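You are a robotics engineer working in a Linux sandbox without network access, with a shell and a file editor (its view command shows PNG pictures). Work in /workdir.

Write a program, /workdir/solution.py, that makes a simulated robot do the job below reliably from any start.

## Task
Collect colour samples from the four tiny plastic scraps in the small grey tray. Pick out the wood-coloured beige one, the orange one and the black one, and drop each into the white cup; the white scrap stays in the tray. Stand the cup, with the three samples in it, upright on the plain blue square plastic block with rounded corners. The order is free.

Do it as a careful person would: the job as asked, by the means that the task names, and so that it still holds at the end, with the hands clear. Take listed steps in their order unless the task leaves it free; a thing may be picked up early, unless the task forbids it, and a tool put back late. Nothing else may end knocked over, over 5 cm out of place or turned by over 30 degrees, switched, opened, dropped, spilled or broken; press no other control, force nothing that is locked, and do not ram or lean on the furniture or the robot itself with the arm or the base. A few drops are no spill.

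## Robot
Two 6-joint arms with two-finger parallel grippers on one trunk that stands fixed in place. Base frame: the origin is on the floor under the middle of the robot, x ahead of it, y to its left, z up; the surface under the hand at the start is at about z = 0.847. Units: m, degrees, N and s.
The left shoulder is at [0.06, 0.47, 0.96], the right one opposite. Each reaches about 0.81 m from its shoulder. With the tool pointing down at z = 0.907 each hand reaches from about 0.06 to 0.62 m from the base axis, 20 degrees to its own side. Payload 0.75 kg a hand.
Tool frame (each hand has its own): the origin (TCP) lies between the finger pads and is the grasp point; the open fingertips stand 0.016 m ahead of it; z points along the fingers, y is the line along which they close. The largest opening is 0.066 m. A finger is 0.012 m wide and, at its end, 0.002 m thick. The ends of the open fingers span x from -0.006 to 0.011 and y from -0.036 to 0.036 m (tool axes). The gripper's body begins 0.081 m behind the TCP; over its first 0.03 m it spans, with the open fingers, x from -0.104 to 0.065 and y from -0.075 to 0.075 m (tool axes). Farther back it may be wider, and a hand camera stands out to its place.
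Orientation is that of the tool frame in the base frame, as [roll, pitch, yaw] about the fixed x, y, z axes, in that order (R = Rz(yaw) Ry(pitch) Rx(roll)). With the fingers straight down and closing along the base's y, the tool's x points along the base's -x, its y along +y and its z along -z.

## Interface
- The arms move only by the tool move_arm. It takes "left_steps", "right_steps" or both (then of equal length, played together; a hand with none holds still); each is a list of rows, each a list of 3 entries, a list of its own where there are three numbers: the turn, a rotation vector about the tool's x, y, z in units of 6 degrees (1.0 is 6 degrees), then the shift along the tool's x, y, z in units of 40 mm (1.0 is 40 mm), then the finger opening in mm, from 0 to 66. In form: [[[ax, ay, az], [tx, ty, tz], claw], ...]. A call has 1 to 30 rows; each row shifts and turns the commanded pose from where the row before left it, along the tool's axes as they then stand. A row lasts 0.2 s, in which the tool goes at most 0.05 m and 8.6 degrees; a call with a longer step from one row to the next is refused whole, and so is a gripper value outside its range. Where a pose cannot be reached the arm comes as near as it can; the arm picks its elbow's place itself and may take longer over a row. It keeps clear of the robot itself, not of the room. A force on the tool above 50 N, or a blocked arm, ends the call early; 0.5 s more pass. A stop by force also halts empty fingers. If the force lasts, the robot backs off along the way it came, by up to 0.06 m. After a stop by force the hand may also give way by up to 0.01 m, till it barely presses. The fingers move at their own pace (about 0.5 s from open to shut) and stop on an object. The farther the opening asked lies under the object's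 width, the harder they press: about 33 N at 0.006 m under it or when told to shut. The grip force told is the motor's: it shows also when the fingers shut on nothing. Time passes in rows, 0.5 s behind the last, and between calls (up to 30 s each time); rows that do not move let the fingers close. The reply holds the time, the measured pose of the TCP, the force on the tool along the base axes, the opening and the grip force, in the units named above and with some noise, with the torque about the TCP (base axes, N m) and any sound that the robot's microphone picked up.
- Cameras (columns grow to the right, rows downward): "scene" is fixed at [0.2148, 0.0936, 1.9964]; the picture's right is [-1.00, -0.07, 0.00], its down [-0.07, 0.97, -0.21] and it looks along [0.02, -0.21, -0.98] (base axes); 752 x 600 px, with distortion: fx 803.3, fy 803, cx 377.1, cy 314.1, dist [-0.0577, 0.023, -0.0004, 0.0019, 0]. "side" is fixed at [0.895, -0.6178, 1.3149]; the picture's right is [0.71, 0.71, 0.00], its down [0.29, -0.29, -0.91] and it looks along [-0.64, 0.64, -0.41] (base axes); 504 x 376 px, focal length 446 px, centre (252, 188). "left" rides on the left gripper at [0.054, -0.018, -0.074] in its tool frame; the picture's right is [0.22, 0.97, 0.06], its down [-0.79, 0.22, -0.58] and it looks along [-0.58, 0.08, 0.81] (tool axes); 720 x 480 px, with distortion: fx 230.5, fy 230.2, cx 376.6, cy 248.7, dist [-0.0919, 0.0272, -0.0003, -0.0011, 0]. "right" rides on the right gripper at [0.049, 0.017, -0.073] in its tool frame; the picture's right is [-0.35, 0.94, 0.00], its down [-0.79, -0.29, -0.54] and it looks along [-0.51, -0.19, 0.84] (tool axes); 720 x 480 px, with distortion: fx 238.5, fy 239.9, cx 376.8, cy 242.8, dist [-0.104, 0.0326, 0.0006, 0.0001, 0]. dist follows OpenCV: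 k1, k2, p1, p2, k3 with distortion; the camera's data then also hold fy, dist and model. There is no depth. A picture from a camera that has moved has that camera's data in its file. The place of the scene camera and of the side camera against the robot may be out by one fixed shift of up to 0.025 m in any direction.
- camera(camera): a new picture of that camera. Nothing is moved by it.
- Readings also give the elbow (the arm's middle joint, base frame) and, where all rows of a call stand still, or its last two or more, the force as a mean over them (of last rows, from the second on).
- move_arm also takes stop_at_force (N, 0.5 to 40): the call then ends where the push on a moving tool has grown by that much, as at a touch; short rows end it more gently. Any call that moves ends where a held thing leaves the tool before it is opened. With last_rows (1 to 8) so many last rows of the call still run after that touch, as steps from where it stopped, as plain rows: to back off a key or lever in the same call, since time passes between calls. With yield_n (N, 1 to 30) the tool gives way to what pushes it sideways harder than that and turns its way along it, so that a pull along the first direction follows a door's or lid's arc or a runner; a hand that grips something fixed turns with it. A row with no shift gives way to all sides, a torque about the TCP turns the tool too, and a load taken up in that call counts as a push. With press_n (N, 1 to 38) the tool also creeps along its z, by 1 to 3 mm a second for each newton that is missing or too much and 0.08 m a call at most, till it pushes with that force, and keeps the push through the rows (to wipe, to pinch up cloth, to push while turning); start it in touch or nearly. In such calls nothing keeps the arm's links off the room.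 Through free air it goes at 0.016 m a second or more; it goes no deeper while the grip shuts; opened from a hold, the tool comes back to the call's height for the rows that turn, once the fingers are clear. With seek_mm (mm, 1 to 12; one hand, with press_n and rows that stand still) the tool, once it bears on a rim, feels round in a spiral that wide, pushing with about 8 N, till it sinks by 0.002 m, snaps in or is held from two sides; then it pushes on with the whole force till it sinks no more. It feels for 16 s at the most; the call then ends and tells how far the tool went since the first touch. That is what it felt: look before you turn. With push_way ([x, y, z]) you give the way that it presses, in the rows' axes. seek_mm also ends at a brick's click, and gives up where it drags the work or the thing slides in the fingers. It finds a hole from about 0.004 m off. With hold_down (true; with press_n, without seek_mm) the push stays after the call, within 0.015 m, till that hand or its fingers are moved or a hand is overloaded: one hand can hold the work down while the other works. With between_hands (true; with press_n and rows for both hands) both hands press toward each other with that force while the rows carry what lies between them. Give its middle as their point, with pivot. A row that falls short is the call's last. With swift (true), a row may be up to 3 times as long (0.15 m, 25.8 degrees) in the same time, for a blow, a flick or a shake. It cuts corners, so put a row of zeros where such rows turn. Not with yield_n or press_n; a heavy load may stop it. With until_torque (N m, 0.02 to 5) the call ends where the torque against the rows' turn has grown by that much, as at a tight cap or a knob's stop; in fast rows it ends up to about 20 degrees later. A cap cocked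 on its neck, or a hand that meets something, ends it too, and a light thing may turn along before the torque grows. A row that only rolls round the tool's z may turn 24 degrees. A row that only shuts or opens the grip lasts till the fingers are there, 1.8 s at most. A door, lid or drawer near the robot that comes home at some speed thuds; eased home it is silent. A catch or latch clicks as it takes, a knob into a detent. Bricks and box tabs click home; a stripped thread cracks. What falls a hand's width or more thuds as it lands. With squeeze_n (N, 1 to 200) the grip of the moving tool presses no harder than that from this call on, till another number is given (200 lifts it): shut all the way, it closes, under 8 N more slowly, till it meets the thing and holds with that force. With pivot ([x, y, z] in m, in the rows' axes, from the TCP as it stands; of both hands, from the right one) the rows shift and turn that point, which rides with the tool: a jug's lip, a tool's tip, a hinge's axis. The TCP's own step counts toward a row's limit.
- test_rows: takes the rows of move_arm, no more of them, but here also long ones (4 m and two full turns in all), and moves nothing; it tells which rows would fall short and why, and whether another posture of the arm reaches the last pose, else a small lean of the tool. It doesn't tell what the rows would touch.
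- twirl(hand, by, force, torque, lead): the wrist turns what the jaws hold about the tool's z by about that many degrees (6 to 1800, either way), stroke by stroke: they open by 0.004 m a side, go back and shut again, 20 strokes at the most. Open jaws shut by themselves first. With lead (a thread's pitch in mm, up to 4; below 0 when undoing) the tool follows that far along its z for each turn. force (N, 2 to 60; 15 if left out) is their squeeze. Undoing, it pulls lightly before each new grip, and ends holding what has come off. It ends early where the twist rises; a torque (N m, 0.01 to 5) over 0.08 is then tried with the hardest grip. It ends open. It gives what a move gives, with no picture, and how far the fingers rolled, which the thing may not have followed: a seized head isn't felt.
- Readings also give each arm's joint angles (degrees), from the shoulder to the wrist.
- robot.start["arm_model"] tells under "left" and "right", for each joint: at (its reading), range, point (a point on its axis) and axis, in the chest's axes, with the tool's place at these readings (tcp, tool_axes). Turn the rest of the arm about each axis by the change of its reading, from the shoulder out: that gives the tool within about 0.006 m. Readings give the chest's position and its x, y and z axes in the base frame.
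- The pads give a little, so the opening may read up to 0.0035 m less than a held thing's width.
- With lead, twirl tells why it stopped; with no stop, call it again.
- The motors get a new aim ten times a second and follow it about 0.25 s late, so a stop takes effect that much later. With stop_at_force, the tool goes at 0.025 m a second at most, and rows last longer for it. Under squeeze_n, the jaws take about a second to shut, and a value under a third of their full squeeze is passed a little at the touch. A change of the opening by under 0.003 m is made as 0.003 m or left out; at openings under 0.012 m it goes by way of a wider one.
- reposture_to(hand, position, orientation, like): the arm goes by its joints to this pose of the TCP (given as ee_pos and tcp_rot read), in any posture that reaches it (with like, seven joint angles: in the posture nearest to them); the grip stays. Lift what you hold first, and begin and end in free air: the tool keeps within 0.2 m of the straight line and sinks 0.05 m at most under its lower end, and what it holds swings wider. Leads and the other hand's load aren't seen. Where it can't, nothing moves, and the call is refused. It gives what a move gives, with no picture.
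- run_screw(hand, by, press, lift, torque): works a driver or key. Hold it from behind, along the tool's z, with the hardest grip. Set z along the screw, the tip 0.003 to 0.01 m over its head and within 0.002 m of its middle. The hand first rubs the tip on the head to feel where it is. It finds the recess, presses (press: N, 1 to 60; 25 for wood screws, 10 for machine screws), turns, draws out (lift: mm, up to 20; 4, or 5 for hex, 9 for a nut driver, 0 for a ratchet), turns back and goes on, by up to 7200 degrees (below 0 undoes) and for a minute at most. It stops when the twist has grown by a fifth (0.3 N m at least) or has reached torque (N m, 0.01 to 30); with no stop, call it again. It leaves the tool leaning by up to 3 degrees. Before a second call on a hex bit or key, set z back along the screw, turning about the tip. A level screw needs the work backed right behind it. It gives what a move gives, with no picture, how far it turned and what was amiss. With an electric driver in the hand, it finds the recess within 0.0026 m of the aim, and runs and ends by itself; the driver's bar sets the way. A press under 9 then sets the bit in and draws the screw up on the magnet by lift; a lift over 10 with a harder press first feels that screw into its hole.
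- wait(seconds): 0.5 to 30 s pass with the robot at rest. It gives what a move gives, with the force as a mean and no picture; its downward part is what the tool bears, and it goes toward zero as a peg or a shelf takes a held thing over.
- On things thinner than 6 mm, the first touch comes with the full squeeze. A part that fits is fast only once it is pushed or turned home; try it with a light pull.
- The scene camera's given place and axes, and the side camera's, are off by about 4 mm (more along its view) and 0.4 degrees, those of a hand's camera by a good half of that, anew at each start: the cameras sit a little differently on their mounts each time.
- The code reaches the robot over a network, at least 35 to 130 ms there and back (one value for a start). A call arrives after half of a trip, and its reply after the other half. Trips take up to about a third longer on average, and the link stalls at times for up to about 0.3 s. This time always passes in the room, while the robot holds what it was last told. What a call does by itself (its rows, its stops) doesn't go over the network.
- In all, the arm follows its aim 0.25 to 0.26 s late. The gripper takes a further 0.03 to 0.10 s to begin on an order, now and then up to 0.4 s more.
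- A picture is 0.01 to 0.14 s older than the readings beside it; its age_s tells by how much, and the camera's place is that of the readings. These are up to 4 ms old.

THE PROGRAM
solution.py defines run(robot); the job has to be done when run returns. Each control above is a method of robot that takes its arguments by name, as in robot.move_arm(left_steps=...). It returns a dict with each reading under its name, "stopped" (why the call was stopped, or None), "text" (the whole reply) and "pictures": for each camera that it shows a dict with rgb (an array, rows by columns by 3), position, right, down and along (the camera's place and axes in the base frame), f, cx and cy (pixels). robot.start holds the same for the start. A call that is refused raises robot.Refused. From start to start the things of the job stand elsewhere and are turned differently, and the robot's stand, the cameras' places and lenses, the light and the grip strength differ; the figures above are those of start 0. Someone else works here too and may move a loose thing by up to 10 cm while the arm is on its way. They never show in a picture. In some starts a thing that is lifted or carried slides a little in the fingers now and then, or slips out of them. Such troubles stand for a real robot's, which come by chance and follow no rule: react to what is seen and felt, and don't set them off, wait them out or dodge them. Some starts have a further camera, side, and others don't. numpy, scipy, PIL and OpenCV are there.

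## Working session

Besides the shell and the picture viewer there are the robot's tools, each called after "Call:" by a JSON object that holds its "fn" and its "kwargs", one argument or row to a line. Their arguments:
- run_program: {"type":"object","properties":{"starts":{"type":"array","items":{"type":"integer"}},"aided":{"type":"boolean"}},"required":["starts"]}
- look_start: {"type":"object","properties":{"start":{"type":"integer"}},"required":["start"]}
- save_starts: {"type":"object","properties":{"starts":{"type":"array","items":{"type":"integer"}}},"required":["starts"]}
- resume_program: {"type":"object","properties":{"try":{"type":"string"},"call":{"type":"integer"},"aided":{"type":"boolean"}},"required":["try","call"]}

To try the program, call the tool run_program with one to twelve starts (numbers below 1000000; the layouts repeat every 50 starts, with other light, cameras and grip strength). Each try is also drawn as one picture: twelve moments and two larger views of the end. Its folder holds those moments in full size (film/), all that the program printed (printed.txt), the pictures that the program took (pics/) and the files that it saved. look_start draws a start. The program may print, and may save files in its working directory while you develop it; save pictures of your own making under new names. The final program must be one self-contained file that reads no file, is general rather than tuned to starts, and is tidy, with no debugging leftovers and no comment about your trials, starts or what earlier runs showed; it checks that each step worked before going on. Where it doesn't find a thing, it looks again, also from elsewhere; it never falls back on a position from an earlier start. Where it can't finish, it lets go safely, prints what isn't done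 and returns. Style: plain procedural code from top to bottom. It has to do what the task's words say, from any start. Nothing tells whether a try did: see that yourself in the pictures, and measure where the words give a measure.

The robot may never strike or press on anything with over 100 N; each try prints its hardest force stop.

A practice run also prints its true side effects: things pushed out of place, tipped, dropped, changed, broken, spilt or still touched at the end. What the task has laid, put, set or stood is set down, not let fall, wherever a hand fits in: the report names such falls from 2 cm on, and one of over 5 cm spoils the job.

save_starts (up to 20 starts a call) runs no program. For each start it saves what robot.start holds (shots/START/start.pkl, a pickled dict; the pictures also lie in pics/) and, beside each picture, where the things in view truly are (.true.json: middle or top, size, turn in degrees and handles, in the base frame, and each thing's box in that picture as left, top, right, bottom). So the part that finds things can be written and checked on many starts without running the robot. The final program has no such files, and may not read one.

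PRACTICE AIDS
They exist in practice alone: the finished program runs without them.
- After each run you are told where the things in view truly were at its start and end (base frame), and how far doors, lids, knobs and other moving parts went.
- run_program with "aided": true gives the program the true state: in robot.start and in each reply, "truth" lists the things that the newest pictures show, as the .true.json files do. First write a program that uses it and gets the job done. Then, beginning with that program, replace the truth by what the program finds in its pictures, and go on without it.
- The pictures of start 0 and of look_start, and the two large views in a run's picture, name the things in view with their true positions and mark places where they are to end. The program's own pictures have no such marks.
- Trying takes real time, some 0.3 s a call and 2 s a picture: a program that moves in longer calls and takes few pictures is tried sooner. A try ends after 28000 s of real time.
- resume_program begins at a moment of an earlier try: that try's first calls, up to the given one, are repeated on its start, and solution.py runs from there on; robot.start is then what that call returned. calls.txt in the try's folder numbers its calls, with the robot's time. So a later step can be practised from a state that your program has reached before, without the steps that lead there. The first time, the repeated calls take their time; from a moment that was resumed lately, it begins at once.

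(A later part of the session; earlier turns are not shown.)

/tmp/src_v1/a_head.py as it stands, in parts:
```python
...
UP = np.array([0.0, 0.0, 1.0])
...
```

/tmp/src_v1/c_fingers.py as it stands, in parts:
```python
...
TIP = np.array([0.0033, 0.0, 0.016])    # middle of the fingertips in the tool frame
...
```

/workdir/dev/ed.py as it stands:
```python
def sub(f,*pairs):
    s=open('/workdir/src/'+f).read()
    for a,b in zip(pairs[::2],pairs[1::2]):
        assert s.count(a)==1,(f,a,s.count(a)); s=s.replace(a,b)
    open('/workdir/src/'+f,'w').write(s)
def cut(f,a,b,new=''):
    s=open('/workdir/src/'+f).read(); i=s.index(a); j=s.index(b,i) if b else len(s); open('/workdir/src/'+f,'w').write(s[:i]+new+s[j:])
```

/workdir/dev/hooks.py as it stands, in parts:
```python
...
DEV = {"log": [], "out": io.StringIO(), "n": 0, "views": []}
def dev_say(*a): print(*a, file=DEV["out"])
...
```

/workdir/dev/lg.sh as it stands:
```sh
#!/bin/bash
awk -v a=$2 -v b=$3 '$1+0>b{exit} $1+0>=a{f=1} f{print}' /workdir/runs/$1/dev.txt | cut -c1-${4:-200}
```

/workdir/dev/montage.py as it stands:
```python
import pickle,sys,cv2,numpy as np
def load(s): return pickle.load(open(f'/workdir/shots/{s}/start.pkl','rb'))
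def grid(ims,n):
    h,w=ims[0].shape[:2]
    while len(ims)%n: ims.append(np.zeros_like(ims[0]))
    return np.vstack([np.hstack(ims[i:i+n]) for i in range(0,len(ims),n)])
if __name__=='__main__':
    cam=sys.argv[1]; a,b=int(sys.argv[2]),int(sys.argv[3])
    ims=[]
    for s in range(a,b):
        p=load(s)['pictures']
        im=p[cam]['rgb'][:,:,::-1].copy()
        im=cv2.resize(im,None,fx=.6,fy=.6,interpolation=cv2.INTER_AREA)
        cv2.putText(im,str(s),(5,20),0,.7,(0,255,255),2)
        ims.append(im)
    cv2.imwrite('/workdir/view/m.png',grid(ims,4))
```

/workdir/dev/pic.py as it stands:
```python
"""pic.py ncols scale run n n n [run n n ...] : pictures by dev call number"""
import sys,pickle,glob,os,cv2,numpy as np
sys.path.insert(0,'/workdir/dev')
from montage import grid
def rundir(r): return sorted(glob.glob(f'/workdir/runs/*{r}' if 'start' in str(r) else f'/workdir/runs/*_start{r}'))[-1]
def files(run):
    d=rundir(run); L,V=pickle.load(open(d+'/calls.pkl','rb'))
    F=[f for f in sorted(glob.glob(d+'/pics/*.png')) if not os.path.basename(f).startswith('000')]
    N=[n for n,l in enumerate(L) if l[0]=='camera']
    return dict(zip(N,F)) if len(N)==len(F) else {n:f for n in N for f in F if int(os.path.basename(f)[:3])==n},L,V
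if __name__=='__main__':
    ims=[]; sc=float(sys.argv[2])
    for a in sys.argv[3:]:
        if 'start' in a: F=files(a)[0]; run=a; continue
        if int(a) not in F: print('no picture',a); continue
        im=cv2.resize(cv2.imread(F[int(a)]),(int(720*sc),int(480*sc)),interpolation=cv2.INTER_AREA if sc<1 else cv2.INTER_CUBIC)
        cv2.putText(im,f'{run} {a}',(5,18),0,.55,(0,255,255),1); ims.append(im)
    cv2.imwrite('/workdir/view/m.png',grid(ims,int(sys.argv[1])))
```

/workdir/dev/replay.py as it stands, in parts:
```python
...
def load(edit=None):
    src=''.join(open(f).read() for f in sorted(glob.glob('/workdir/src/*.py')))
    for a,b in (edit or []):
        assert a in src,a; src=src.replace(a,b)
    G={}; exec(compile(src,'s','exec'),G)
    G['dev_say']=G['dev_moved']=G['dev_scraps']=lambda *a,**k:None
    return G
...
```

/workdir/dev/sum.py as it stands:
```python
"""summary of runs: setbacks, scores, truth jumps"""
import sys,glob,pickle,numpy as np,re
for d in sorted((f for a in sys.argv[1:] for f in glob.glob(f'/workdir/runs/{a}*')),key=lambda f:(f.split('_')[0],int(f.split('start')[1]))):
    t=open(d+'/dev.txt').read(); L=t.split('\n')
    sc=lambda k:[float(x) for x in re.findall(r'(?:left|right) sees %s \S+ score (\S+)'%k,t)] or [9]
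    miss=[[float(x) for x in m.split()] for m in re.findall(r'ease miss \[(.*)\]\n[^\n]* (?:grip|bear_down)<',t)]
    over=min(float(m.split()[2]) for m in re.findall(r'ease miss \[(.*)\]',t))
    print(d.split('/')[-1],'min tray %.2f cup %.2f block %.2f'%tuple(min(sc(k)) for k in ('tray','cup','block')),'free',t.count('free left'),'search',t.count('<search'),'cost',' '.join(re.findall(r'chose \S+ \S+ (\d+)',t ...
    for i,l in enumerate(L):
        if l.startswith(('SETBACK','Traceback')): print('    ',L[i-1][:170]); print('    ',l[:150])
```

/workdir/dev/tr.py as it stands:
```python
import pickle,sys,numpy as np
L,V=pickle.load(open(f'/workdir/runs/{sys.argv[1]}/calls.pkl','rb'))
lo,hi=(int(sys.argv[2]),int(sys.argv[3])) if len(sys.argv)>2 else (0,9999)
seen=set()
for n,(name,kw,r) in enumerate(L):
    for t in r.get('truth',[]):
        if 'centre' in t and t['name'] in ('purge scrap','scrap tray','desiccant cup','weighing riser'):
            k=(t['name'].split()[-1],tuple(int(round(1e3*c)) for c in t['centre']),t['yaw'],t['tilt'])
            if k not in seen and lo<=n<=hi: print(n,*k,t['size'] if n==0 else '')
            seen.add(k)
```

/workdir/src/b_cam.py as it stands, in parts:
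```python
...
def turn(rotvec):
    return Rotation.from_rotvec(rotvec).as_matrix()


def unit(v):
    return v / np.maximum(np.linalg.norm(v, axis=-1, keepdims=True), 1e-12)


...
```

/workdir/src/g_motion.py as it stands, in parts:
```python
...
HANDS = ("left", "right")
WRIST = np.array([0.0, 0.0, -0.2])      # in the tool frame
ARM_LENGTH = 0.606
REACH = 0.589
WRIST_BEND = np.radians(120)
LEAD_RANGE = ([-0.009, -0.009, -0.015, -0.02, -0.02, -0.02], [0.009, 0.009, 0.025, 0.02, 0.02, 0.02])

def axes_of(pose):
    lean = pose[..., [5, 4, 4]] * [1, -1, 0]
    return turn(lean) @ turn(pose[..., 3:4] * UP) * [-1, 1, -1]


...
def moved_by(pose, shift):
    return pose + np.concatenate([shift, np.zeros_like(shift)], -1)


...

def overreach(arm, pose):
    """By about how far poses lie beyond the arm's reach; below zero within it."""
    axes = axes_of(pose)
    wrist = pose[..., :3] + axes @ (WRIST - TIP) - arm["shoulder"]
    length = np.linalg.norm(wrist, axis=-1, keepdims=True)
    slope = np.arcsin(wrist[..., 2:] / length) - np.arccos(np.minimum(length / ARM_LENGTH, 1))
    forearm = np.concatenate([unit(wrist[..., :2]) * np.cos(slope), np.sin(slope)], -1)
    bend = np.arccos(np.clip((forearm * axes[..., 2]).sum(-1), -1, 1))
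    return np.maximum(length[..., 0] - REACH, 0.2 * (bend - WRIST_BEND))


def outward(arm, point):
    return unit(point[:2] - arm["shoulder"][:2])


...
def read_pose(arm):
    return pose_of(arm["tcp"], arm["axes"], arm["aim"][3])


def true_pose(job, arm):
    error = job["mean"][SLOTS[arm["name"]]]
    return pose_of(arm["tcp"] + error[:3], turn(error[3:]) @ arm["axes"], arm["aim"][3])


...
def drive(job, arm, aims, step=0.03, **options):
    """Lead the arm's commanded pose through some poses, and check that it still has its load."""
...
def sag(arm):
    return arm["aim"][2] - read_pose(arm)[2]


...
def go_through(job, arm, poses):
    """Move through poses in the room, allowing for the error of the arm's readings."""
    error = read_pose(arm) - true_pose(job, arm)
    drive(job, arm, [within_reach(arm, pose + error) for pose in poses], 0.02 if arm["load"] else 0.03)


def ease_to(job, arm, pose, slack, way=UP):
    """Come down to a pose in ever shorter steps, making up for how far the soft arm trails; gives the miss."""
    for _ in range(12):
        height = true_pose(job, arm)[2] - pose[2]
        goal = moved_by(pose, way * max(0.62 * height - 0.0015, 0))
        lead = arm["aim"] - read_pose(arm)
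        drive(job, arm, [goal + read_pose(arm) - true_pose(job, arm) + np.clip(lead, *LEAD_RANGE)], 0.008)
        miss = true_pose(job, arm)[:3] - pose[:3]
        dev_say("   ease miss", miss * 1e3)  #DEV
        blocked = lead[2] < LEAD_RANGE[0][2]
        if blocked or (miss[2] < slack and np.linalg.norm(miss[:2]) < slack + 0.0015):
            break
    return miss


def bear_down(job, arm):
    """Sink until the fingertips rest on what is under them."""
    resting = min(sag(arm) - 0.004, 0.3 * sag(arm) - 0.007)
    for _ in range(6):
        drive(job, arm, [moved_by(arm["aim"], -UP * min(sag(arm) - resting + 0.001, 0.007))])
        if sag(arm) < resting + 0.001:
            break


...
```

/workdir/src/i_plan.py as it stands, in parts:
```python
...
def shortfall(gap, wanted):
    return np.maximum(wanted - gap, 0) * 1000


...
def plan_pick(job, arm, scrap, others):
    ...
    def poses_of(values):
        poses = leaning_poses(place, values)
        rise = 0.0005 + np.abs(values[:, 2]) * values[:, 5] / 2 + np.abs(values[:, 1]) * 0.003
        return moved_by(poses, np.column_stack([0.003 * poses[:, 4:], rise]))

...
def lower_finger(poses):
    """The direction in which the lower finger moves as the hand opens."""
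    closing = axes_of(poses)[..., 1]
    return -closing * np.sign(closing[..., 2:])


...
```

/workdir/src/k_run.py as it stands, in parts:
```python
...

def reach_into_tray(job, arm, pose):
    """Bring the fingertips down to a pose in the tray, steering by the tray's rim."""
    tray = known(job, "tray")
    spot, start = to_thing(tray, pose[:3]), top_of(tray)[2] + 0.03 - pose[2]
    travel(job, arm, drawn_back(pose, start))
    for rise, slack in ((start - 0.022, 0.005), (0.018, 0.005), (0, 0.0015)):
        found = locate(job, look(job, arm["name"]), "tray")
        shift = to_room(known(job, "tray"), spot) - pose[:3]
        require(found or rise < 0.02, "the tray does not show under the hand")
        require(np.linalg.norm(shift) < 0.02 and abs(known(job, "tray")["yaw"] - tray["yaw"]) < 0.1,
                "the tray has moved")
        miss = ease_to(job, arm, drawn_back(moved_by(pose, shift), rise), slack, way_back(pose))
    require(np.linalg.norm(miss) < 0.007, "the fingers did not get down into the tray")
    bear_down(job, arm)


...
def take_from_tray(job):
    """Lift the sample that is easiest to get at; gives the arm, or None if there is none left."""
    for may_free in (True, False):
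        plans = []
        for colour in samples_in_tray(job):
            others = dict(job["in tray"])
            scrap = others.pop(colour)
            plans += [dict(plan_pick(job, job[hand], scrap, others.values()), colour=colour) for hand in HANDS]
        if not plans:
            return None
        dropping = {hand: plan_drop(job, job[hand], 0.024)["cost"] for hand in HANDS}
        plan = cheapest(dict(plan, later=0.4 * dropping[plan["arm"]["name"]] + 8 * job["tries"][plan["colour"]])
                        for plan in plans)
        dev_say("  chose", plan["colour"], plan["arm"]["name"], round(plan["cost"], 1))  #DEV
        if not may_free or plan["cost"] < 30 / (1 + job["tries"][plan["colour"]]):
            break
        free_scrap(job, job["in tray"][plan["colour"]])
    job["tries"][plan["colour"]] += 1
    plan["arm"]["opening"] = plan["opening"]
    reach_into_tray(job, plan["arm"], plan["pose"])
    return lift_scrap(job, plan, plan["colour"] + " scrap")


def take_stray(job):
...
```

Call:
{"fn": "run_program", "kwargs": {
  "starts": [0,1,3,5,6,11,12,16,19,21,23,24],
  "aided": true
}}

```text
start 0: the program ran to its end; ended at 151 s after 131 calls; force stops 0; side effects: none; picture: runs/017_start0/film.png
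truly, at the start (base frame, m): purge scrap middle [0.367, 0.039, 0.857], turned 103.0 degrees; desiccant cup middle [0.291, -0.22, 0.884], turned -45.0 degrees; purge scrap middle [0.393, 0.025, 0.857], turned 157.0 degrees; purge scrap middle [0.338, 0.0, 0.857], turned -157.0 degrees; weighing riser top [0.343, -0.39, 0.876], turned -4.0 degrees; weighing riser middle [0.343, -0.39, 0.862], turned 0.0 degrees; printed clip middle [0.532, -0.446, 0.855], turned 113.0 degrees; printed gear middle [0.553, 0.277, 0.855], turned -93.0 degrees; sanding block middle [0.619, -0.33, 0.862], turned -29.0 degrees; filament spool middle [0.459, 0.836, 0.99], turned -33.0 degrees; printed gear middle [0.565, 0.192, 0.855], turned -76.0 degrees; job card middle [0.585, -0.624, 0.856], turned -83.0 degrees; pad of job cards middle [0.589, -0.621, 0.852], turned -85.0 degrees; nail brush middle [0.633, -0.186, 0.864], turned -117.0 degrees; purge scrap middle [0.361, -0.043, 0.857], turned -107.0 degrees; marker pen middle [0.713, -0.487, 0.856], turned -30.0 degrees
truly, at the end (base frame, m): purge scrap middle [0.328, -0.393, 0.887], turned 36.0 degrees; desiccant cup middle [0.345, -0.392, 0.914], turned -77.0 degrees; purge scrap middle [0.358, -0.4, 0.887], turned 93.0 degrees; purge scrap middle [0.342, -0.41, 0.887], turned 165.0 degrees; weighing riser top [0.343, -0.39, 0.876], turned -4.0 degrees; weighing riser middle [0.343, -0.39, 0.862], turned 0.0 degrees; purge scrap middle [0.369, -0.03, 0.857], turned -107.0 degrees; scrap tray middle [0.374, 0.021, 0.869], turned -107.0 degrees
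Done.

start 1: the program ran to its end; ended at 168 s after 134 calls; force stops 0; side effects: none; picture: runs/017_start1/film.png
truly, at the start (base frame, m): purge scrap middle [0.351, -0.21, 0.86], turned -42.0 degrees; desiccant cup middle [0.421, -0.079, 0.889], turned 160.0 degrees; purge scrap middle [0.332, -0.284, 0.86], turned 113.0 degrees; purge scrap middle [0.384, -0.242, 0.86], turned -29.0 degrees; weighing riser top [0.427, 0.133, 0.878], turned 8.0 degrees; purge scrap middle [0.367, -0.305, 0.86], turned -86.0 degrees; scrap tray middle [0.354, -0.262, 0.873], turned -86.0 degrees; weighing riser middle [0.427, 0.133, 0.864], turned 12.0 degrees; printed bracket middle [0.504, 0.017, 0.87], turned 28.0 degrees; sanding block middle [0.603, -0.435, 0.865], turned 27.0 degrees; printed gear middle [0.559, 0.119, 0.857], turned -18.0 degrees; sponge middle [0.55, -0.094, 0.866]; nail brush middle [0.647, -0.258, 0.867], turned -76.0 degrees; printed clip middle [0.647, -0.521, 0.858], turned 65.0 degrees; printed gear middle [0.603, 0.209, 0.857], turned -51.0 degrees; usb stick middle [0.702, -0.239, 0.854], turned 109.0 degrees
truly, at the end (base frame, m): purge scrap middle [0.416, 0.135, 0.89], turned 97.0 degrees; desiccant cup middle [0.427, 0.137, 0.918], turned 177.0 degrees; purge scrap middle [0.423, 0.118, 0.889], turned 122.0 degrees; purge scrap middle [0.444, 0.148, 0.89], turned 32.0 degrees; weighing riser top [0.427, 0.133, 0.878], turned 8.0 degrees; scrap tray middle [0.353, -0.263, 0.873], turned -85.0 degrees; purge scrap middle [0.366, -0.306, 0.86], turned -85.0 degrees; weighing riser middle [0.427, 0.133, 0.864], turned 12.0 degrees
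truly, parts that move: printer nine bed slides from -220 (shut) to 24 (open) mm: -120 at the start, -120 to -120 on the way, -120 at the end
Done.

start 3: the program ran to its end; ended at 150 s after 125 calls; force stops 0; side effects: none; picture: runs/017_start3/film.png
truly, at the start (base frame, m): purge scrap middle [0.3, 0.196, 0.859], turned 126.0 degrees; desiccant cup middle [0.33, 0.029, 0.885], turned 25.0 degrees; purge scrap middle [0.304, 0.239, 0.859], turned -97.0 degrees; purge scrap middle [0.328, 0.221, 0.859], turned 12.0 degrees; weighing riser top [0.43, -0.169, 0.879], turned -7.0 degrees; scrap tray middle [0.311, 0.195, 0.872], turned -93.0 degrees; purge scrap middle [0.317, 0.151, 0.859], turned -93.0 degrees; weighing riser middle [0.43, -0.169, 0.864], turned -3.0 degrees; printed gear middle [0.564, 0.3, 0.858], turned 150.0 degrees; printed bracket middle [0.557, 0.095, 0.869], turned -36.0 degrees; printed gear middle [0.603, 0.18, 0.858], turned -61.0 degrees; sponge middle [0.612, -0.014, 0.865]
truly, at the end (base frame, m): purge scrap middle [0.42, -0.179, 0.891], turned -29.0 degrees; desiccant cup middle [0.432, -0.169, 0.915], turned 1.0 degrees; purge scrap middle [0.441, -0.178, 0.89], turned -168.0 degrees; weighing riser top [0.43, -0.169, 0.879], turned -7.0 degrees; scrap tray middle [0.304, 0.2, 0.872], turned -92.0 degrees; purge scrap middle [0.312, 0.157, 0.859], turned -92.0 degrees; weighing riser middle [0.43, -0.169, 0.864], turned -3.0 degrees
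Done.

start 5: the program ran to its end; ended at 167 s after 131 calls; force stops 0; side effects: none; picture: runs/017_start5/film.png
truly, at the start (base frame, m): purge scrap middle [0.37, 0.149, 0.855], turned -53.0 degrees; desiccant cup middle [0.409, -0.044, 0.885], turned 153.0 degrees; purge scrap middle [0.376, 0.094, 0.855], turned -66.0 degrees; purge scrap middle [0.39, 0.125, 0.855], turned -74.0 degrees; weighing riser top [0.416, -0.216, 0.874], turned 93.0 degrees; scrap tray middle [0.379, 0.112, 0.867], turned -68.0 degrees; purge scrap middle [0.406, 0.071, 0.855], turned -68.0 degrees; weighing riser middle [0.416, -0.216, 0.86], turned 97.0 degrees; printed bracket middle [0.615, 0.053, 0.866], turned -58.0 degrees; printed gear middle [0.604, 0.156, 0.853], turned -80.0 degrees
truly, at the end (base frame, m): purge scrap middle [0.42, -0.203, 0.886], turned 74.0 degrees; desiccant cup middle [0.415, -0.216, 0.914], turned 137.0 degrees; purge scrap middle [0.399, -0.215, 0.886], turned -88.0 degrees; purge scrap middle [0.407, -0.2, 0.886], turned -105.0 degrees; weighing riser top [0.416, -0.216, 0.874], turned 93.0 degrees; scrap tray middle [0.372, 0.111, 0.867], turned -68.0 degrees; weighing riser middle [0.416, -0.216, 0.86], turned 97.0 degrees; purge scrap middle [0.399, 0.071, 0.855], turned -68.0 degrees
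Done.

start 6: the program ran to its end; ended at 170 s after 126 calls; force stops 0; side effects: none; picture: runs/017_start6/film.png
truly, at the start (base frame, m): purge scrap middle [0.365, 0.181, 0.867], turned 54.0 degrees; desiccant cup middle [0.384, -0.078, 0.893], turned 74.0 degrees; purge scrap middle [0.392, 0.128, 0.867], turned -148.0 degrees; purge scrap middle [0.408, 0.155, 0.867], turned 27.0 degrees; weighing riser top [0.34, -0.287, 0.886], turned 42.0 degrees; scrap tray middle [0.385, 0.14, 0.881], turned -65.0 degrees; purge scrap middle [0.414, 0.1, 0.867], turned -65.0 degrees; weighing riser middle [0.34, -0.287, 0.872], turned 46.0 degrees; printed bracket middle [0.539, 0.132, 0.879], turned -55.0 degrees; printed gear middle [0.596, 0.206, 0.865], turned -42.0 degrees; printed gear middle [0.574, 0.278, 0.865], turned -108.0 degrees; nail brush middle [0.625, -0.15, 0.874], turned -96.0 degrees; sponge middle [0.639, 0.058, 0.873]
truly, at the end (base frame, m): purge scrap middle [0.326, -0.287, 0.898], turned -153.0 degrees; desiccant cup middle [0.342, -0.285, 0.922], turned 61.0 degrees; purge scrap middle [0.349, -0.27, 0.896], turned -11.0 degrees; purge scrap middle [0.341, -0.289, 0.898], turned -80.0 degrees; weighing riser top [0.34, -0.287, 0.886], turned 42.0 degrees; weighing riser middle [0.34, -0.287, 0.872], turned 46.0 degrees; scrap tray middle [0.383, 0.124, 0.881], turned -65.0 degrees; purge scrap middle [0.412, 0.087, 0.867], turned -65.0 degrees
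Done.

start 11: the program ran to its end; ended at 169 s after 141 calls; force stops 0; side effects: none; picture: runs/017_start11/film.png
truly, at the start (base frame, m): 
truly, at the end (base frame, m): purge scrap middle [0.423, -0.3, 0.897], turned -96.0 degrees; desiccant cup middle [0.432, -0.283, 0.925], turned 5.0 degrees; purge scrap middle [0.418, -0.269, 0.896], turned -8.0 degrees; purge scrap middle [0.438, -0.288, 0.897], turned -89.0 degrees; weighing riser top [0.429, -0.282, 0.885], turned -94.0 degrees; scrap tray middle [0.36, 0.044, 0.878], turned -98.0 degrees; purge scrap middle [0.362, -0.009, 0.866], turned -98.0 degrees; weighing riser middle [0.429, -0.282, 0.87], turned -90.0 degrees
truly, parts that move: dryer heat dial turns from -50 (shut) to 50 (open) degrees: -50 at the start, -50 to -50 on the way, -50 at the end
Done.

start 12: the program ran to its end; ended at 165 s after 137 calls; force stops 0; side effects: none; picture: runs/017_start12/film.png
truly, at the start (base frame, m): purge scrap middle [0.36, 0.085, 0.865], turned 177.0 degrees; desiccant cup middle [0.412, -0.251, 0.894], turned 38.0 degrees; purge scrap middle [0.391, 0.03, 0.865], turned 47.0 degrees; purge scrap middle [0.36, 0.033, 0.865], turned 106.0 degrees; weighing riser top [0.304, -0.45, 0.884], turned 144.0 degrees; weighing riser middle [0.304, -0.45, 0.87], turned 148.0 degrees; nail brush middle [0.537, -0.274, 0.872], turned -105.0 degrees; printed clip middle [0.504, -0.555, 0.863], turned 47.0 degrees; filament spool middle [0.585, 0.779, 0.998], turned 3.0 degrees; sanding block middle [0.626, -0.448, 0.87], turned 24.0 degrees; sponge middle [0.541, -0.143, 0.871]; printed gear middle [0.547, 0.199, 0.863], turned -121.0 degrees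; printer nine screen middle [0.671, 0.194, 1.312], turned to -0.0 degrees (shut -12.0, open 25.0); job card middle [0.531, -0.693, 0.865], turned -88.0 degrees; pad of job cards middle [0.534, -0.69, 0.86], turned -90.0 degrees
truly, at the end (base frame, m): purge scrap middle [0.309, -0.466, 0.897], turned 42.0 degrees; desiccant cup middle [0.304, -0.452, 0.924], turned 4.0 degrees; purge scrap middle [0.299, -0.448, 0.895], turned -25.0 degrees; purge scrap middle [0.284, -0.447, 0.895], turned 60.0 degrees; weighing riser top [0.304, -0.45, 0.884], turned 144.0 degrees; weighing riser middle [0.304, -0.45, 0.87], turned 148.0 degrees; scrap tray middle [0.379, 0.053, 0.877], turned -104.0 degrees; purge scrap middle [0.377, 0.001, 0.865], turned -104.0 degrees
truly, parts that move: printer nine screen turns from -12 (shut) to 25 (open) degrees: -0 at the start, -0 to -0 on the way, -0 at the end; printer nine bed key slides from 0 (shut) to 2 (open) mm: -0 at the start, -0 to -0 on the way, -0 at the end; printer nine heat key slides from 0 (shut) to 2 (open) mm: -0 at the start, -0 to -0 on the way, -0 at the end; printer nine start key slides from 0 (shut) to 2 (open) mm: -0 at the start, -0 to -0 on the way, -0 at the end
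Done.

start 16: the program ran to its end; ended at 173 s after 133 calls; force stops 0; side effects: none; picture: runs/017_start16/film.png
truly, at the start (base frame, m): purge scrap middle [0.366, 0.143, 0.852], turned 155.0 degrees; desiccant cup middle [0.465, -0.005, 0.883], turned -34.0 degrees; purge scrap middle [0.398, 0.199, 0.852], turned 162.0 degrees; purge scrap middle [0.387, 0.174, 0.852], turned 71.0 degrees; weighing riser top [0.476, -0.341, 0.873], turned 2.0 degrees; scrap tray middle [0.39, 0.153, 0.866], turned -95.0 degrees; purge scrap middle [0.395, 0.11, 0.852], turned -95.0 degrees; printed bracket middle [0.542, 0.249, 0.862], turned 19.0 degrees; sponge middle [0.551, 0.12, 0.859]; printed gear middle [0.558, 0.323, 0.851], turned -59.0 degrees; nail brush middle [0.591, -0.059, 0.86], turned -136.0 degrees; weighing riser middle [0.476, -0.341, 0.858], turned 6.0 degrees; printed clip middle [0.594, -0.257, 0.85], turned -127.0 degrees
truly, at the end (base frame, m): purge scrap middle [0.454, -0.333, 0.885], turned 159.0 degrees; desiccant cup middle [0.475, -0.34, 0.914], turned -60.0 degrees; purge scrap middle [0.472, -0.334, 0.883], turned 99.0 degrees; purge scrap middle [0.495, -0.337, 0.885], turned 115.0 degrees; weighing riser top [0.476, -0.341, 0.873], turned 2.0 degrees; scrap tray middle [0.389, 0.169, 0.866], turned -95.0 degrees; purge scrap middle [0.394, 0.126, 0.852], turned -95.0 degrees
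truly, parts that move: dryer start key slides from 0 (shut) to 2 (open) mm: -0 at the start, -0 to -0 on the way, -0 at the end
Setback: a sample does not show in the cup
Done.

start 19: the program ran to its end; ended at 167 s after 130 calls; force stops 0; side effects: none; picture: runs/017_start19/film.png
truly, at the start (base frame, m): purge scrap middle [0.367, -0.253, 0.856], turned -172.0 degrees; desiccant cup middle [0.29, -0.056, 0.885], turned -168.0 degrees; purge scrap middle [0.376, -0.2, 0.856], turned -36.0 degrees; purge scrap middle [0.395, -0.25, 0.856], turned -94.0 degrees; weighing riser top [0.369, 0.08, 0.878], turned 105.0 degrees; scrap tray middle [0.366, -0.227, 0.87], turned 110.0 degrees; purge scrap middle [0.342, -0.19, 0.856], turned 110.0 degrees; sanding block middle [0.581, -0.315, 0.861], turned -11.0 degrees; printer nine screen middle [0.643, 0.302, 1.303], turned to -0.0 degrees (shut -12.0, open 25.0); nail brush middle [0.584, -0.181, 0.863], turned -130.0 degrees; printed gear middle [0.502, 0.221, 0.854], turned -110.0 degrees; printed clip middle [0.599, -0.414, 0.854], turned 113.0 degrees; filament spool middle [0.428, 0.859, 0.989], turned -31.0 degrees
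truly, at the end (base frame, m): desiccant cup middle [0.369, 0.079, 0.917], turned -175.0 degrees; purge scrap middle [0.366, 0.065, 0.888], turned -56.0 degrees; purge scrap middle [0.356, 0.079, 0.889], turned 152.0 degrees; weighing riser top [0.369, 0.081, 0.878], turned 106.0 degrees; purge scrap middle [0.342, -0.191, 0.856], turned 109.0 degrees; scrap tray middle [0.366, -0.229, 0.87], turned 110.0 degrees; weighing riser middle [0.369, 0.081, 0.862], turned 110.0 degrees
truly, parts that move: printer nine screen turns from -12 (shut) to 25 (open) degrees: -0 at the start, -0 to -0 on the way, -0 at the end
Done.

start 21: the program ran to its end; ended at 161 s after 123 calls; force stops 0; side effects: none; picture: runs/017_start21/film.png
truly, at the start (base frame, m): purge scrap middle [0.445, 0.162, 0.854], turned 46.0 degrees; desiccant cup middle [0.461, -0.023, 0.881], turned -75.0 degrees; purge scrap middle [0.421, 0.197, 0.854], turned 20.0 degrees; purge scrap middle [0.401, 0.118, 0.854], turned 36.0 degrees; weighing riser top [0.285, -0.176, 0.876], turned -36.0 degrees; weighing riser middle [0.285, -0.176, 0.86], turned -32.0 degrees; scrap tray middle [0.426, 0.152, 0.868], turned -85.0 degrees; purge scrap middle [0.44, 0.105, 0.854], turned -85.0 degrees; printed gear middle [0.524, 0.184, 0.852], turned -142.0 degrees; sponge middle [0.543, -0.13, 0.86]; printed gear middle [0.583, 0.112, 0.852], turned -24.0 degrees; printed bracket middle [0.578, -0.006, 0.863], turned -11.0 degrees
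truly, at the end (base frame, m): purge scrap middle [0.282, -0.188, 0.886], turned -25.0 degrees; desiccant cup middle [0.285, -0.172, 0.914], turned -66.0 degrees; purge scrap middle [0.288, -0.153, 0.886], turned 46.0 degrees; purge scrap middle [0.292, -0.169, 0.887], turned -166.0 degrees; weighing riser top [0.285, -0.176, 0.876], turned -36.0 degrees; weighing riser middle [0.285, -0.176, 0.86], turned -32.0 degrees; scrap tray middle [0.433, 0.155, 0.868], turned -85.0 degrees; purge scrap middle [0.445, 0.107, 0.854], turned -85.0 degrees
truly, parts that move: printer nine bed slides from -220 (shut) to 24 (open) mm: -120 at the start, -120 to -120 on the way, -120 at the end
Done.

start 23: the program ran to its end; ended at 169 s after 131 calls; force stops 0; side effects: none; picture: runs/017_start23/film.png
truly, at the start (base frame, m): purge scrap middle [0.497, 0.254, 0.856], turned -20.0 degrees; desiccant cup middle [0.541, 0.028, 0.884], turned -111.0 degrees; purge scrap middle [0.468, 0.232, 0.856], turned 43.0 degrees; purge scrap middle [0.466, 0.271, 0.856], turned 45.0 degrees; weighing riser top [0.402, -0.105, 0.877], turned -29.0 degrees; weighing riser middle [0.402, -0.105, 0.861], turned -25.0 degrees; scrap tray middle [0.479, 0.247, 0.87], turned -93.0 degrees; purge scrap middle [0.487, 0.2, 0.856], turned -93.0 degrees
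truly, at the end (base frame, m): purge scrap middle [0.401, -0.101, 0.888], turned -100.0 degrees; desiccant cup middle [0.405, -0.106, 0.916], turned -125.0 degrees; purge scrap middle [0.386, -0.1, 0.887], turned -121.0 degrees; purge scrap middle [0.414, -0.087, 0.888], turned -114.0 degrees; weighing riser top [0.402, -0.105, 0.877], turned -29.0 degrees; weighing riser middle [0.402, -0.105, 0.861], turned -25.0 degrees
truly, parts that move: printer nine screen turns from -12 (shut) to 25 (open) degrees: -0 at the start, -0 to -0 on the way, -0 at the end
Done.

start 24: the program ran to its end; ended at 162 s after 128 calls; force stops 0; side effects: none; picture: runs/017_start24/film.png
truly, at the start (base frame, m): purge scrap middle [0.379, 0.12, 0.867], turned 89.0 degrees; desiccant cup middle [0.501, 0.05, 0.895], turned -18.0 degrees; purge scrap middle [0.412, 0.162, 0.867], turned 121.0 degrees; purge scrap middle [0.42, 0.109, 0.867], turned 1.0 degrees; weighing riser top [0.435, -0.179, 0.888], turned -22.0 degrees; scrap tray middle [0.4, 0.115, 0.88], turned -100.0 degrees; weighing riser middle [0.435, -0.179, 0.872], turned -18.0 degrees; purge scrap middle [0.402, 0.065, 0.867], turned -100.0 degrees; printed bracket middle [0.543, 0.164, 0.876], turned -55.0 degrees; nail brush middle [0.594, -0.11, 0.873], turned -131.0 degrees; printed gear middle [0.611, 0.264, 0.864], turned 111.0 degrees; sponge middle [0.616, 0.062, 0.872]; printed clip middle [0.514, -0.342, 0.864], turned 57.0 degrees
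truly, at the end (base frame, m): purge scrap middle [0.449, -0.176, 0.9], turned 79.0 degrees; desiccant cup middle [0.436, -0.184, 0.927], turned -42.0 degrees; purge scrap middle [0.418, -0.178, 0.899], turned 172.0 degrees; purge scrap middle [0.433, -0.167, 0.9], turned 93.0 degrees; weighing riser top [0.435, -0.179, 0.888], turned -23.0 degrees; scrap tray middle [0.41, 0.127, 0.88], turned -100.0 degrees; weighing riser middle [0.435, -0.179, 0.872], turned -19.0 degrees; purge scrap middle [0.407, 0.073, 0.867], turned -100.0 degrees
Done.
```

```bash
cd /workdir; python3 dev/sum.py 017; python3 dev/cupst.py 017; cat > dev/shove.py <<'E'
"""which calls move the tray / cup / block"""
import sys,glob,pickle,numpy as np,re
np.set_printoptions(precision=0,suppress=True)
for d in sorted(f for a in sys.argv[1:] for f in glob.glob(f'/workdir/runs/{a}*')):
    L,V=pickle.load(open(d+'/calls.pkl','rb')); t=open(d+'/dev.txt').read()
    W={int(n):w for n,w in re.findall(r'^ *(\d+) t\d+ . (\S+)',t,re.M)}; last={}; out=[]
    for n,(name,kw,r) in enumerate(L):
        for x in r.get('truth',[]):
            if 'centre' in x and x['name'] in('scrap tray','desiccant cup','weighing riser'):
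                c=np.array(x['centre'])*1e3; k=x['name'].split()[-1]; w=W.get(n,'?')
                if k in last and np.linalg.norm(c-last[k])>2.5 and not(k=='cup' and ('carry_to' in w)): out.append('%s%d:%s %.0f%s'%(k[0],n,w.split('<')[0][:5],np.linalg.norm(c-last[k]),' tilt%d'%x['tilt'] if x['tilt']>1 else ''))
                last[k]=c
    print(d.split('/')[-1],', '.join(out))
E
python3 dev/shove.py 017
```

```text
017_start0 min tray 0.55 cup 0.68 block 0.86 free 0 search 0 cost 0 1 1 grips 16.0 16.0 15.2 3.2 miss 1/1 1/-1 1/-0 1/3 over -3.8
017_start1 min tray 0.66 cup 0.65 block 0.81 free 0 search 0 cost 0 1 2 grips 15.4 16.0 15.4 4.6 miss 1/0 0/-0 1/-0 1/1 over -14.9
017_start3 min tray 0.70 cup 0.62 block 0.83 free 0 search 0 cost 0 0 3 grips 14.5 14.3 15.4 2.3 miss 0/0 0/-0 0/-0 2/2 over -0.2
017_start5 min tray 0.72 cup 0.65 block 0.86 free 0 search 0 cost 0 0 1 grips 14.6 14.8 14.6 8.1 miss 0/-0 0/1 1/-2 1/2 over -8.8
017_start6 min tray 0.71 cup 0.68 block 0.84 free 0 search 0 cost 0 1 2 grips 14.0 13.6 14.4 2.8 miss 2/-2 0/-0 2/1 1/2 over -4.8
017_start11 min tray 0.78 cup 0.64 block 0.76 free 0 search 0 cost 1 3 1 grips 15.4 18.5 16.5 2.2 miss 1/1 1/1 1/1 1/2 over -3.5
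017_start12 min tray 0.74 cup 0.65 block 0.85 free 0 search 0 cost 0 1 16 grips 14.2 15.2 17.2 3.3 miss 1/1 1/-0 1/-0 1/2 over -2.1
017_start16 min tray 0.68 cup 0.62 block 0.70 free 0 search 0 cost 0 0 1 grips 12.9 13.9 13.9 2.3 miss 1/-1 1/-1 1/1 0/2 over -11.4
      97   scraps ora a15 (-11.6 4.0) bei a151 (-8.2 3.3) whi a1 (-20.3 8.2) bla a78 (16.5 10.3)
     SETBACK a sample does not show in the cup
017_start19 min tray 0.68 cup 0.67 block 0.69 free 0 search 0 cost 0 0 1 grips 26.7 13.8 13.8 3.9 miss 1/0 1/0 1/0 1/2 over 0.3
017_start21 min tray 0.57 cup 0.60 block 0.79 free 0 search 0 cost 0 0 1 grips 14.5 14.6 13.9 5.6 miss 1/1 0/0 1/-1 1/-0 over -10.2
017_start23 min tray 0.61 cup 0.67 block 0.74 free 0 search 0 cost 0 0 0 grips 13.7 13.7 14.0 5.1 miss 1/-2 2/-1 0/-0 0/-0 over -7.2
017_start24 min tray 0.61 cup 0.57 block 0.76 free 0 search 0 cost 0 0 0 grips 15.3 15.3 15.3 3.8 miss 0/-2 1/1 1/-0 0/2 over -15.5
017_start0 t25:grip 7, t58:grip 7, t90:grip 7
017_start1 t25:go_th 5, t87:grip 4, c115:grip 3, c132:go_th 6
017_start11 t108:go_th 21
017_start12 t24:grip 8, t56:bear_ 3, t57:grip 7, t90:grip 5
017_start16 t24:grip 5, t25:go_th 4, t54:grip 5, t55:go_th 4, t86:grip 8, t87:go_th 4, c131:go_th 3
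017_start19 t57:grip 8, t58:go_th 4, t90:grip 7, t91:go_th 4, c120:grip 3
017_start21 t24:grip 8, t54:grip 5, t55:go_th 3, t84:grip 6
017_start23 t25:grip 4, c112:grip 4
017_start24 t25:grip 5, t54:grip 5, t55:go_th 4, t85:grip 8, c126:go_th 5
017_start3 t24:go_th 4, t86:grip 4
017_start5 t25:grip 7, t56:go_th 4, t86:grip 7, t87:go_th 3
017_start6 t23:grip 8, t53:grip 6, t83:grip 7Traceback (most recent call last):
  File "/workdir/dev/cupst.py", line 16, in <module>
    print(d.split('/')[-1],'pitch %.0f depth %.0f w%s'%(p[4]*np.cos(y)+p[5]*np.sin(y),c0['size'][2]*1e3-p[2],m.group(3)),'pre',(c(n-1)-c(0))[:2],'grip',c(n)-c(n-1),'tilt',[tr('desiccant cup',i)['tilt'] for i in (n,n+1,k-1)],'release',c(k)-c(k-1),'leave',(c(E)-c(k))[:2],'off',(c(E)-np.array(tr('weighing riser',E)['centre'])*1e3)[:2],'tray',(np.subtract(tr('scrap tray',E)['centre'],tr('scrap tray',0)['centre'])*1e3)[:2])
                                                                                                                                                                                                                                                                                                                                                                                               ~~~~~~~~~~~~~~~~~~^^^^^^^^^^
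TypeError: 'NoneType' object is not subscriptable
```

```bash
cd /workdir && python3 - <<'E'
import glob,re,numpy as np
for d in sorted(glob.glob('runs/017*')):
    t=open(d+'/dev.txt').read(); out=[]
    for m in re.finditer(r'(\[[^\]]*\]) lag[^\n]*\n +ease miss \[(.*)\]\n((?:[^\n]* bear_down<[^\n]*\n)+)',t):
        z0=eval(m.group(1))[2]; miss=float(m.group(2).split()[2]); Z=[eval(x)[2] for x in re.findall(r'(\[[^\]]*\]) lag',m.group(3))]
        out.append([round(z-z0+miss) for z in Z])
    print(d[5:],out)
E
dev/lg.sh 017_start11 104 110 150; python3 dev/tr.py 017_start11 100 112; grep -B4 "ease miss.* -1[0-9]\.[0-9 ]\]" runs/017_start{1,24,16}/dev.txt | cut -c5-160
```

```text
017_start0 [[-3, -3], [-1, -1], [0]]
017_start1 [[-3, -3], [-2], [-2]]
017_start11 [[-2, -2], [-2, -2], [-1, -1, -1, -1]]
017_start12 [[-1, -1], [0], [-1, -1]]
017_start16 [[-3, -4], [-5, -6], [-2, -4, -5]]
017_start19 [[-5, -5], [-4, -4], [-5, -5]]
017_start21 [[-4, -5], [-5, -5], [-4, -4]]
017_start23 [[-5, -5], [-5, -6], [-5, -5]]
017_start24 [[-5, -6], [-3, -5, -5], [-4, -5]]
017_start3 [[-1], [-1], [-1]]
017_start5 [[-2, -2], [-4, -4], [-3]]
017_start6 [[-3], [-4, -4], [-3, -4]]
104 t129 r go_through<travel<close_in [435, -167, 127, -20, 0, 9] lag [-0.4  1.4  6.4] F [0, 0, 6] w25.2 g0 
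105   right sees cup 0/3 score 0.73 m0.73 v1.00 c1 [ 396.6 -154.6  856.7] 0 [41.3 41.3 80.4] err [-2.9 -5.2  0.7 -2.3  0.4 -0.2]
105   scraps ora a78 (-19.9 10.2) bei a80 (-3.7 -21.5) whi a0 (-12.5 -11.4) bla a191 (7.2 -5.4)
  look left [-17.1   5.3  -6.4  45.5   9.3  10.4] 6.2
  look right [-6.1  1.5 22.4 46.1 20.4 18.2] 6.3
106 t132 r go_through<travel<close_in [401, 41, 139, -6, 4, 22] lag [ 0.5 -0.   0.8] F [-20, -25, -10] w25.2 g0 
107   right sees tray 0/1 score 0.99 m0.99 v1.00 c8 [353.1  27.1 856.6] 82 [75.3 42.1 45.1] err [ -4.3 -12.4  -0.7  -3.2   0.4   0.9]
107   scraps ora a0 (-0.3 -0.1) bei a0 (-52.9 -6.1) whi a137 (-52.9 -10.3) bla a0 (66.4 37.9)
  carry left [-41.4  51.3   0.7 -43.9] 329.4
  carry right [38.1  0.3 -0.7 21.6] 0.0
108 t136 r go_through<travel<look_towards [399, -298, 122, 26, -1, 0] lag [ 1.5  3.6 -8.4] F [15, 10, 1] w25.2 g0 
109   right sees block 0/1 score 0.76 m0.83 v0.76 c7 [ 424.6 -290.6  855.5] 0 [52.7 52.7 28.5] err [-5.5 -6.1  0.1 -2.   0.5  1.1]
  carry left [-41.6  51.3   0.1 -44.1] 335.2
  carry right [47.7 -0.3 -0.  31. ] 0.0
110 t138 r go_through<travel<close_in [422, -184, 122, 48, -5, 4] lag [-1.8 -2.5  1.6] F [-14, -11, -4] w25.2 g0 
108 scrap (396, -169, 867) -77.0 90 
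108 cup (400, -149, 896) 24.0 0 
108 scrap (381, -140, 866) 15.0 180 
108 scrap (407, -153, 867) -71.0 90 
108 scrap (362, -9, 866) -98.0 0 
108 tray (360, 44, 878) -98.0 0 
/017_start1/dev.txt-108   left sees cup 0/1 score 0.80 m0.80 v1.00 c4 [421.7 -81.6 850.8] 0 [40.6 40.6 79.1] err [ 2.2  2.4 -4.6  3.2 -0.9 -1.9]
/017_start1/dev.txt-109 t142 l ease_to<take_cup<stand_cup [446, -53, 98, -29, 21, -18] lag [ 1.6 -0.1 -2.2] F [12, -17, 7] w23.8 g0 
/017_start1/dev.txt-   ease miss [ 1.1 -0.6  7.3]
/017_start1/dev.txt-110 t142 l ease_to<take_cup<stand_cup [443, -52, 76, -29, 21, -17] lag [  0.1   0.5 -20. ] F [21, -30, 4] w23.8 g0 
/017_start1/dev.txt:   ease miss [ -1.5   0.6 -14.9]

/017_start24/dev.txt-   ease miss [ 0.4  0.9 14.8]
/017_start24/dev.txt- 59 t72 l ease_to<drop_in_cup<collect_samples [510, 40, 98, -43, 13, -12] lag [ 0.3 -0.   2.2] F [6, -6, 5] w15.3 g10 
/017_start24/dev.txt-   ease miss [ 0.8 -0.1  8.4]
/017_start24/dev.txt- 60 t73 l ease_to<drop_in_cup<collect_samples [509, 39, 80, -43, 13, -11] lag [  0.4  -0.7 -11.5] F [18, -16, 4] w15.3 g10 
/017_start24/dev.txt:   ease miss [  0.1  -0.7 -10. ]

/017_start24/dev.txt- 88   left sees cup 0/1 score 0.79 m0.80 v0.98 c5 [502.3  43.  858.8] -0 [39.1 39.1 76.1] err [ 2.6 -3.1 -2.1 -0.5  1.6 -2.3]
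/017_start24/dev.txt- 89 t109 l ease_to<drop_in_cup<collect_samples [509, 36, 107, -62, 9, -12] lag [0.6 3.9 2.7] F [-5, 6, 1] w15.3 g11 
/017_start24/dev.txt-   ease miss [ 1.6 -1.  17.3]
/017_start24/dev.txt- 90 t110 l ease_to<drop_in_cup<collect_samples [507, 36, 75, -63, 7, -10] lag [  0.8   3.2 -22.1] F [24, -22, 3] w15.3 g11 
/017_start24/dev.txt:   ease miss [  0.2  -0.6 -15.5]

/017_start16/dev.txt- 57   left sees cup 0/1 score 0.87 m0.88 v0.99 c3 [464.  -12.1 848.4] 0 [40.8 40.8 79.4] err [ 2.7 -1.9  0.7  0.2  1.3 -2.4]
/017_start16/dev.txt- 58 t70 l ease_to<drop_in_cup<collect_samples [468, -21, 107, -48, 8, -16] lag [ 1.7  3.1 -0.9] F [-18, 22, -6] w13.2 g11 
/017_start16/dev.txt-   ease miss [ 1.1  0.3 13.3]
/017_start16/dev.txt- 59 t71 l ease_to<drop_in_cup<collect_samples [466, -23, 82, -47, 7, -15] lag [  1.6   1.  -19.1] F [23, -25, 5] w13.2 g10 
/017_start16/dev.txt:   ease miss [ -0.1  -2.1 -11.4]
```

```bash
cd /workdir/dev && cat > sagp.py <<'E'
from replay import *
G=load(); globals().update({k:v for k,v in G.items() if k!='__name__'})
def lift(sh,P,R):
    w=P+R@WRIST-sh; l=np.linalg.norm(w); return np.arcsin(w[2]/l)+np.arccos(min(l/ARM_LENGTH,1)),l
D=[]
for d in sorted(glob.glob('/workdir/runs/01[567]*')):
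    L,V=pickle.load(open(d+'/calls.pkl','rb')); t=open(d+'/dev.txt').read()
    W={int(n):w for n,w in re.findall(r'^ *(\d+) t\d+ . (\S+)',t,re.M)}; st=L[0][2]
    for h in HANDS:
        sh=np.add(st['chest position'],st['arm_model'][h]['point'][1])
        P=np.array(st[h+'_ee_pos']); R=Rotation.from_euler('xyz',st[h+'_tcp_rot'],degrees=True).as_matrix(); z=P[2]
        for n,(name,kw,r) in enumerate(L):
            if h+'_steps' not in kw: continue
            P0,R0=P,R
            for a,s,_ in kw[h+'_steps']: P=P+R@np.array(s)*.04; R=R@turn(np.radians(np.array(a)*6))
            z1=r[h+'_ee_pos'][2]
            if W[n].startswith('ease'): D.append([(lift(sh,P,R)[0]-lift(sh,P0,R0)[0])*np.linalg.norm((P-sh)[:2]),P0[2]-z,P[2]-z1,P[2]-P0[2],lift(sh,P,R)[1]])
            z=z1
D=np.array(D)*1e3; act=D[:,2]-D[:,1]
for lo,hi in ((-50,-5),(-5,0),(0,3),(3,6),(6,10),(10,15),(15,20),(20,99)):
    for name,k in (('low sag',D[:,1]<5),('high sag',D[:,1]>=5)):
        k=k&(D[:,0]>lo)&(D[:,0]<=hi)
        if k.any(): print(lo,hi,name,k.sum(),'pred %.1f'%D[k,0].mean(),'act',np.percentile(act[k],[0,10,50,90,100]),end='  |  ')
    print()
print(np.sort(act-np.clip(D[:,0],0,99))[-10:], np.sort(D[:,4])[-10:])
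E
python3 sagp.py
```

```text
-50 -5 low sag 292 pred -10.5 act [-9.9 -4.9 -0.2  1.9  6.5]  |  -50 -5 high sag 28 pred -6.6 act [-11.   -9.1  -6.2  -3.9  -2.8]  |  
-5 0 low sag 518 pred -2.7 act [-5.8 -3.3 -0.3  0.8  4.5]  |  -5 0 high sag 109 pred -2.0 act [-6.5 -4.2 -2.1  0.   1.4]  |  
0 3 low sag 64 pred 1.2 act [-4.6 -2.5  0.4  4.2  9.5]  |  0 3 high sag 50 pred 1.4 act [-3.1 -1.9  0.1  2.5  4.4]  |  
3 6 low sag 48 pred 4.5 act [-5.2 -0.6  5.2  8.5 14.2]  |  3 6 high sag 21 pred 4.3 act [-1.3 -1.1 -0.3  3.5  6.4]  |  
6 10 low sag 35 pred 8.0 act [ 0.4  2.3  7.  13.6 20.6]  |  6 10 high sag 20 pred 8.2 act [-1.3 -1.   0.3  5.1  7.6]  |  
10 15 low sag 31 pred 12.7 act [-2.2  7.5 14.5 17.8 24.3]  |  10 15 high sag 18 pred 12.1 act [-0.7 -0.2  4.   8.4 10.6]  |  
15 20 low sag 23 pred 16.8 act [ 1.8  5.6 15.1 19.6 23.2]  |  15 20 high sag 10 pred 18.0 act [-1.3 -0.4  2.3  8.9 11. ]  |  
20 99 low sag 20 pred 25.5 act [ 4.5 12.1 17.4 24.8 28.8]  |  20 99 high sag 32 pred 30.4 act [-1.1 -0.3  3.8 14.4 16.3]  |  
[ 6.4  6.5  6.6  6.6  6.9  7.   9.5  9.7 10.7 11.8] [601.4 602.  602.5 602.5 602.7 603.2 603.6 603.6 605.  608.8]
```

```bash
cd /workdir/dev && python3 - <<'E'
from ed import *
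cut('g_motion.py','def overreach','def outward','''def arm_shape(arm, pose):
    """The wrist's place from the shoulder, and the slopes of the upper arm and the forearm."""
    wrist = pose[..., :3] + axes_of(pose) @ (WRIST - TIP) - arm["shoulder"]
    slope = np.arcsin(unit(wrist)[..., 2])
    bend = np.arccos(np.minimum(np.linalg.norm(wrist, axis=-1) / ARM_LENGTH, 1))
    return wrist, slope + bend, slope - bend


def overreach(arm, poses):
    """By about how far poses lie beyond the arm's reach; below zero within it."""
    wrist, _, slope = arm_shape(arm, poses)
    forearm = np.column_stack([unit(wrist[:, :2]) * np.cos(slope)[:, None], np.sin(slope)])
    bend = np.arccos(np.clip((forearm * axes_of(poses)[..., 2]).sum(1), -1, 1))
    return np.maximum(np.linalg.norm(wrist, axis=1) - REACH, 0.2 * (bend - WRIST_BEND))


''')
cut('g_motion.py','def ease_to','def bear_down','''def greatest_drop(arm, aim):
    """How far the hand sinks on a new aim if the shoulder joint sticks."""
    raising = arm_shape(arm, aim)[1] - arm_shape(arm, arm["aim"])[1]
    stuck = raising * np.linalg.norm(aim[:2] - arm["shoulder"][:2])
    return arm["aim"][2] - aim[2] + max(min(stuck, LEAD_RANGE[1][2] - sag(arm)), 0)


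def ease_to(job, arm, pose, slack, way=UP):
    """Come down to a pose in ever shorter steps, making up for how far the soft arm trails; gives the miss."""
    for _ in range(12):
        height = max(true_pose(job, arm)[2] - pose[2], 0)
        goal = moved_by(pose, way * max(height / 2 - 0.002, 0))
        lead = arm["aim"] - read_pose(arm)
        aim = goal + read_pose(arm) - true_pose(job, arm) + np.clip(lead, *LEAD_RANGE)
        excess = greatest_drop(arm, aim) / (0.8 * height + slack)
        drive(job, arm, [arm["aim"] + (aim - arm["aim"]) / max(excess, 1)], 0.008)
        miss = true_pose(job, arm)[:3] - pose[:3]
        dev_say("   ease miss", miss * 1e3)  #DEV
        blocked = lead[2] < LEAD_RANGE[0][2]
        if blocked or (miss[2] < slack and np.linalg.norm(miss[:2]) < slack + 0.0015):
            break
    return miss


''')
sub('g_motion.py','0.009, 0.009, 0.025,','0.009, 0.009, 0.026,')
sub('i_plan.py','''    error = read_pose(arm) - true_pose(job, arm)
    return (shortfall(gap, 0.015) + 3 * shortfall(-overreach(arm, poses + error), 0)
''','''    spare = -overreach(arm, poses + read_pose(arm) - true_pose(job, arm))
    return (shortfall(gap, 0.015) + 3 * shortfall(spare, 0) + 0.15 * shortfall(spare, 0.015)
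''','rise = 0.0005 + np.abs(values[:, 2]) * values[:, 5] / 2 + np.abs(values[:, 1]) * 0.003','rise = np.abs(values[:, 2]) * values[:, 5] / 2 + np.abs(values[:, 1]) * 0.003 - 0.001')
sub('k_run.py','''"the fingers did not get down into the tray")
    bear_down(job, arm)
''','''"the fingers did not get down into the tray")
''','''    reach_into_tray(job, arm, pose)
''','''    reach_into_tray(job, arm, pose)
    bear_down(job, arm)
''','''    reach_into_tray(job, plan["arm"], plan["pose"])
''','''    reach_into_tray(job, plan["arm"], plan["pose"])
    if job["tries"][plan["colour"]] > 1 or lower_finger(plan["pose"])[2] < -0.15:
        bear_down(job, plan["arm"])
''')
E
cd ..; python3 dev/pic.py 2 1.0 017_start16 97 ; cd dev; python3 rect.py cup 017_start16 97 $(grep "scraps" ../runs/017_start16/dev.txt | tail -1 | awk '{print $1}'); grep scraps ../runs/017_start16/dev.txt
```

```text
  7   scraps ora a119 (46.2 -4.2) bei a108 (-11.0 23.0) whi a80 (-41.1 -9.4) bla a90 (21.1 4.1)
 35   scraps ora a0 (-0.1 -0.1) bei a56 (-20.5 -2.5) whi a0 (-0.1 -0.1) bla a0 (-5.9 -26.8)
 37   scraps ora a127 (45.2 -4.5) bei a0 (-0.4 -0.2) whi a80 (-42.6 -10.9) bla a81 (20.0 3.6)
 66   scraps ora a0 (-0.3 -0.3) bei a68 (-20.4 -2.5) whi a0 (-0.3 -0.3) bla a68 (10.3 6.7)
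 68   scraps ora a152 (45.0 -4.6) bei a0 (-0.0 -0.3) whi a82 (-42.1 -10.4) bla a0 (57.9 -7.7)
 97   scraps ora a15 (-11.6 4.0) bei a151 (-8.2 3.3) whi a1 (-20.3 8.2) bla a78 (16.5 10.3)
102   scraps ora a0 (-0.4 -0.4) bei a0 (-0.4 -0.4) whi a90 (-41.6 -8.4) bla a1 (54.5 37.7)
132   scraps ora a33 (-4.6 6.2) bei a67 (-20.2 5.7) whi a1 (6.9 -0.1) bla a78 (19.5 0.9)
```

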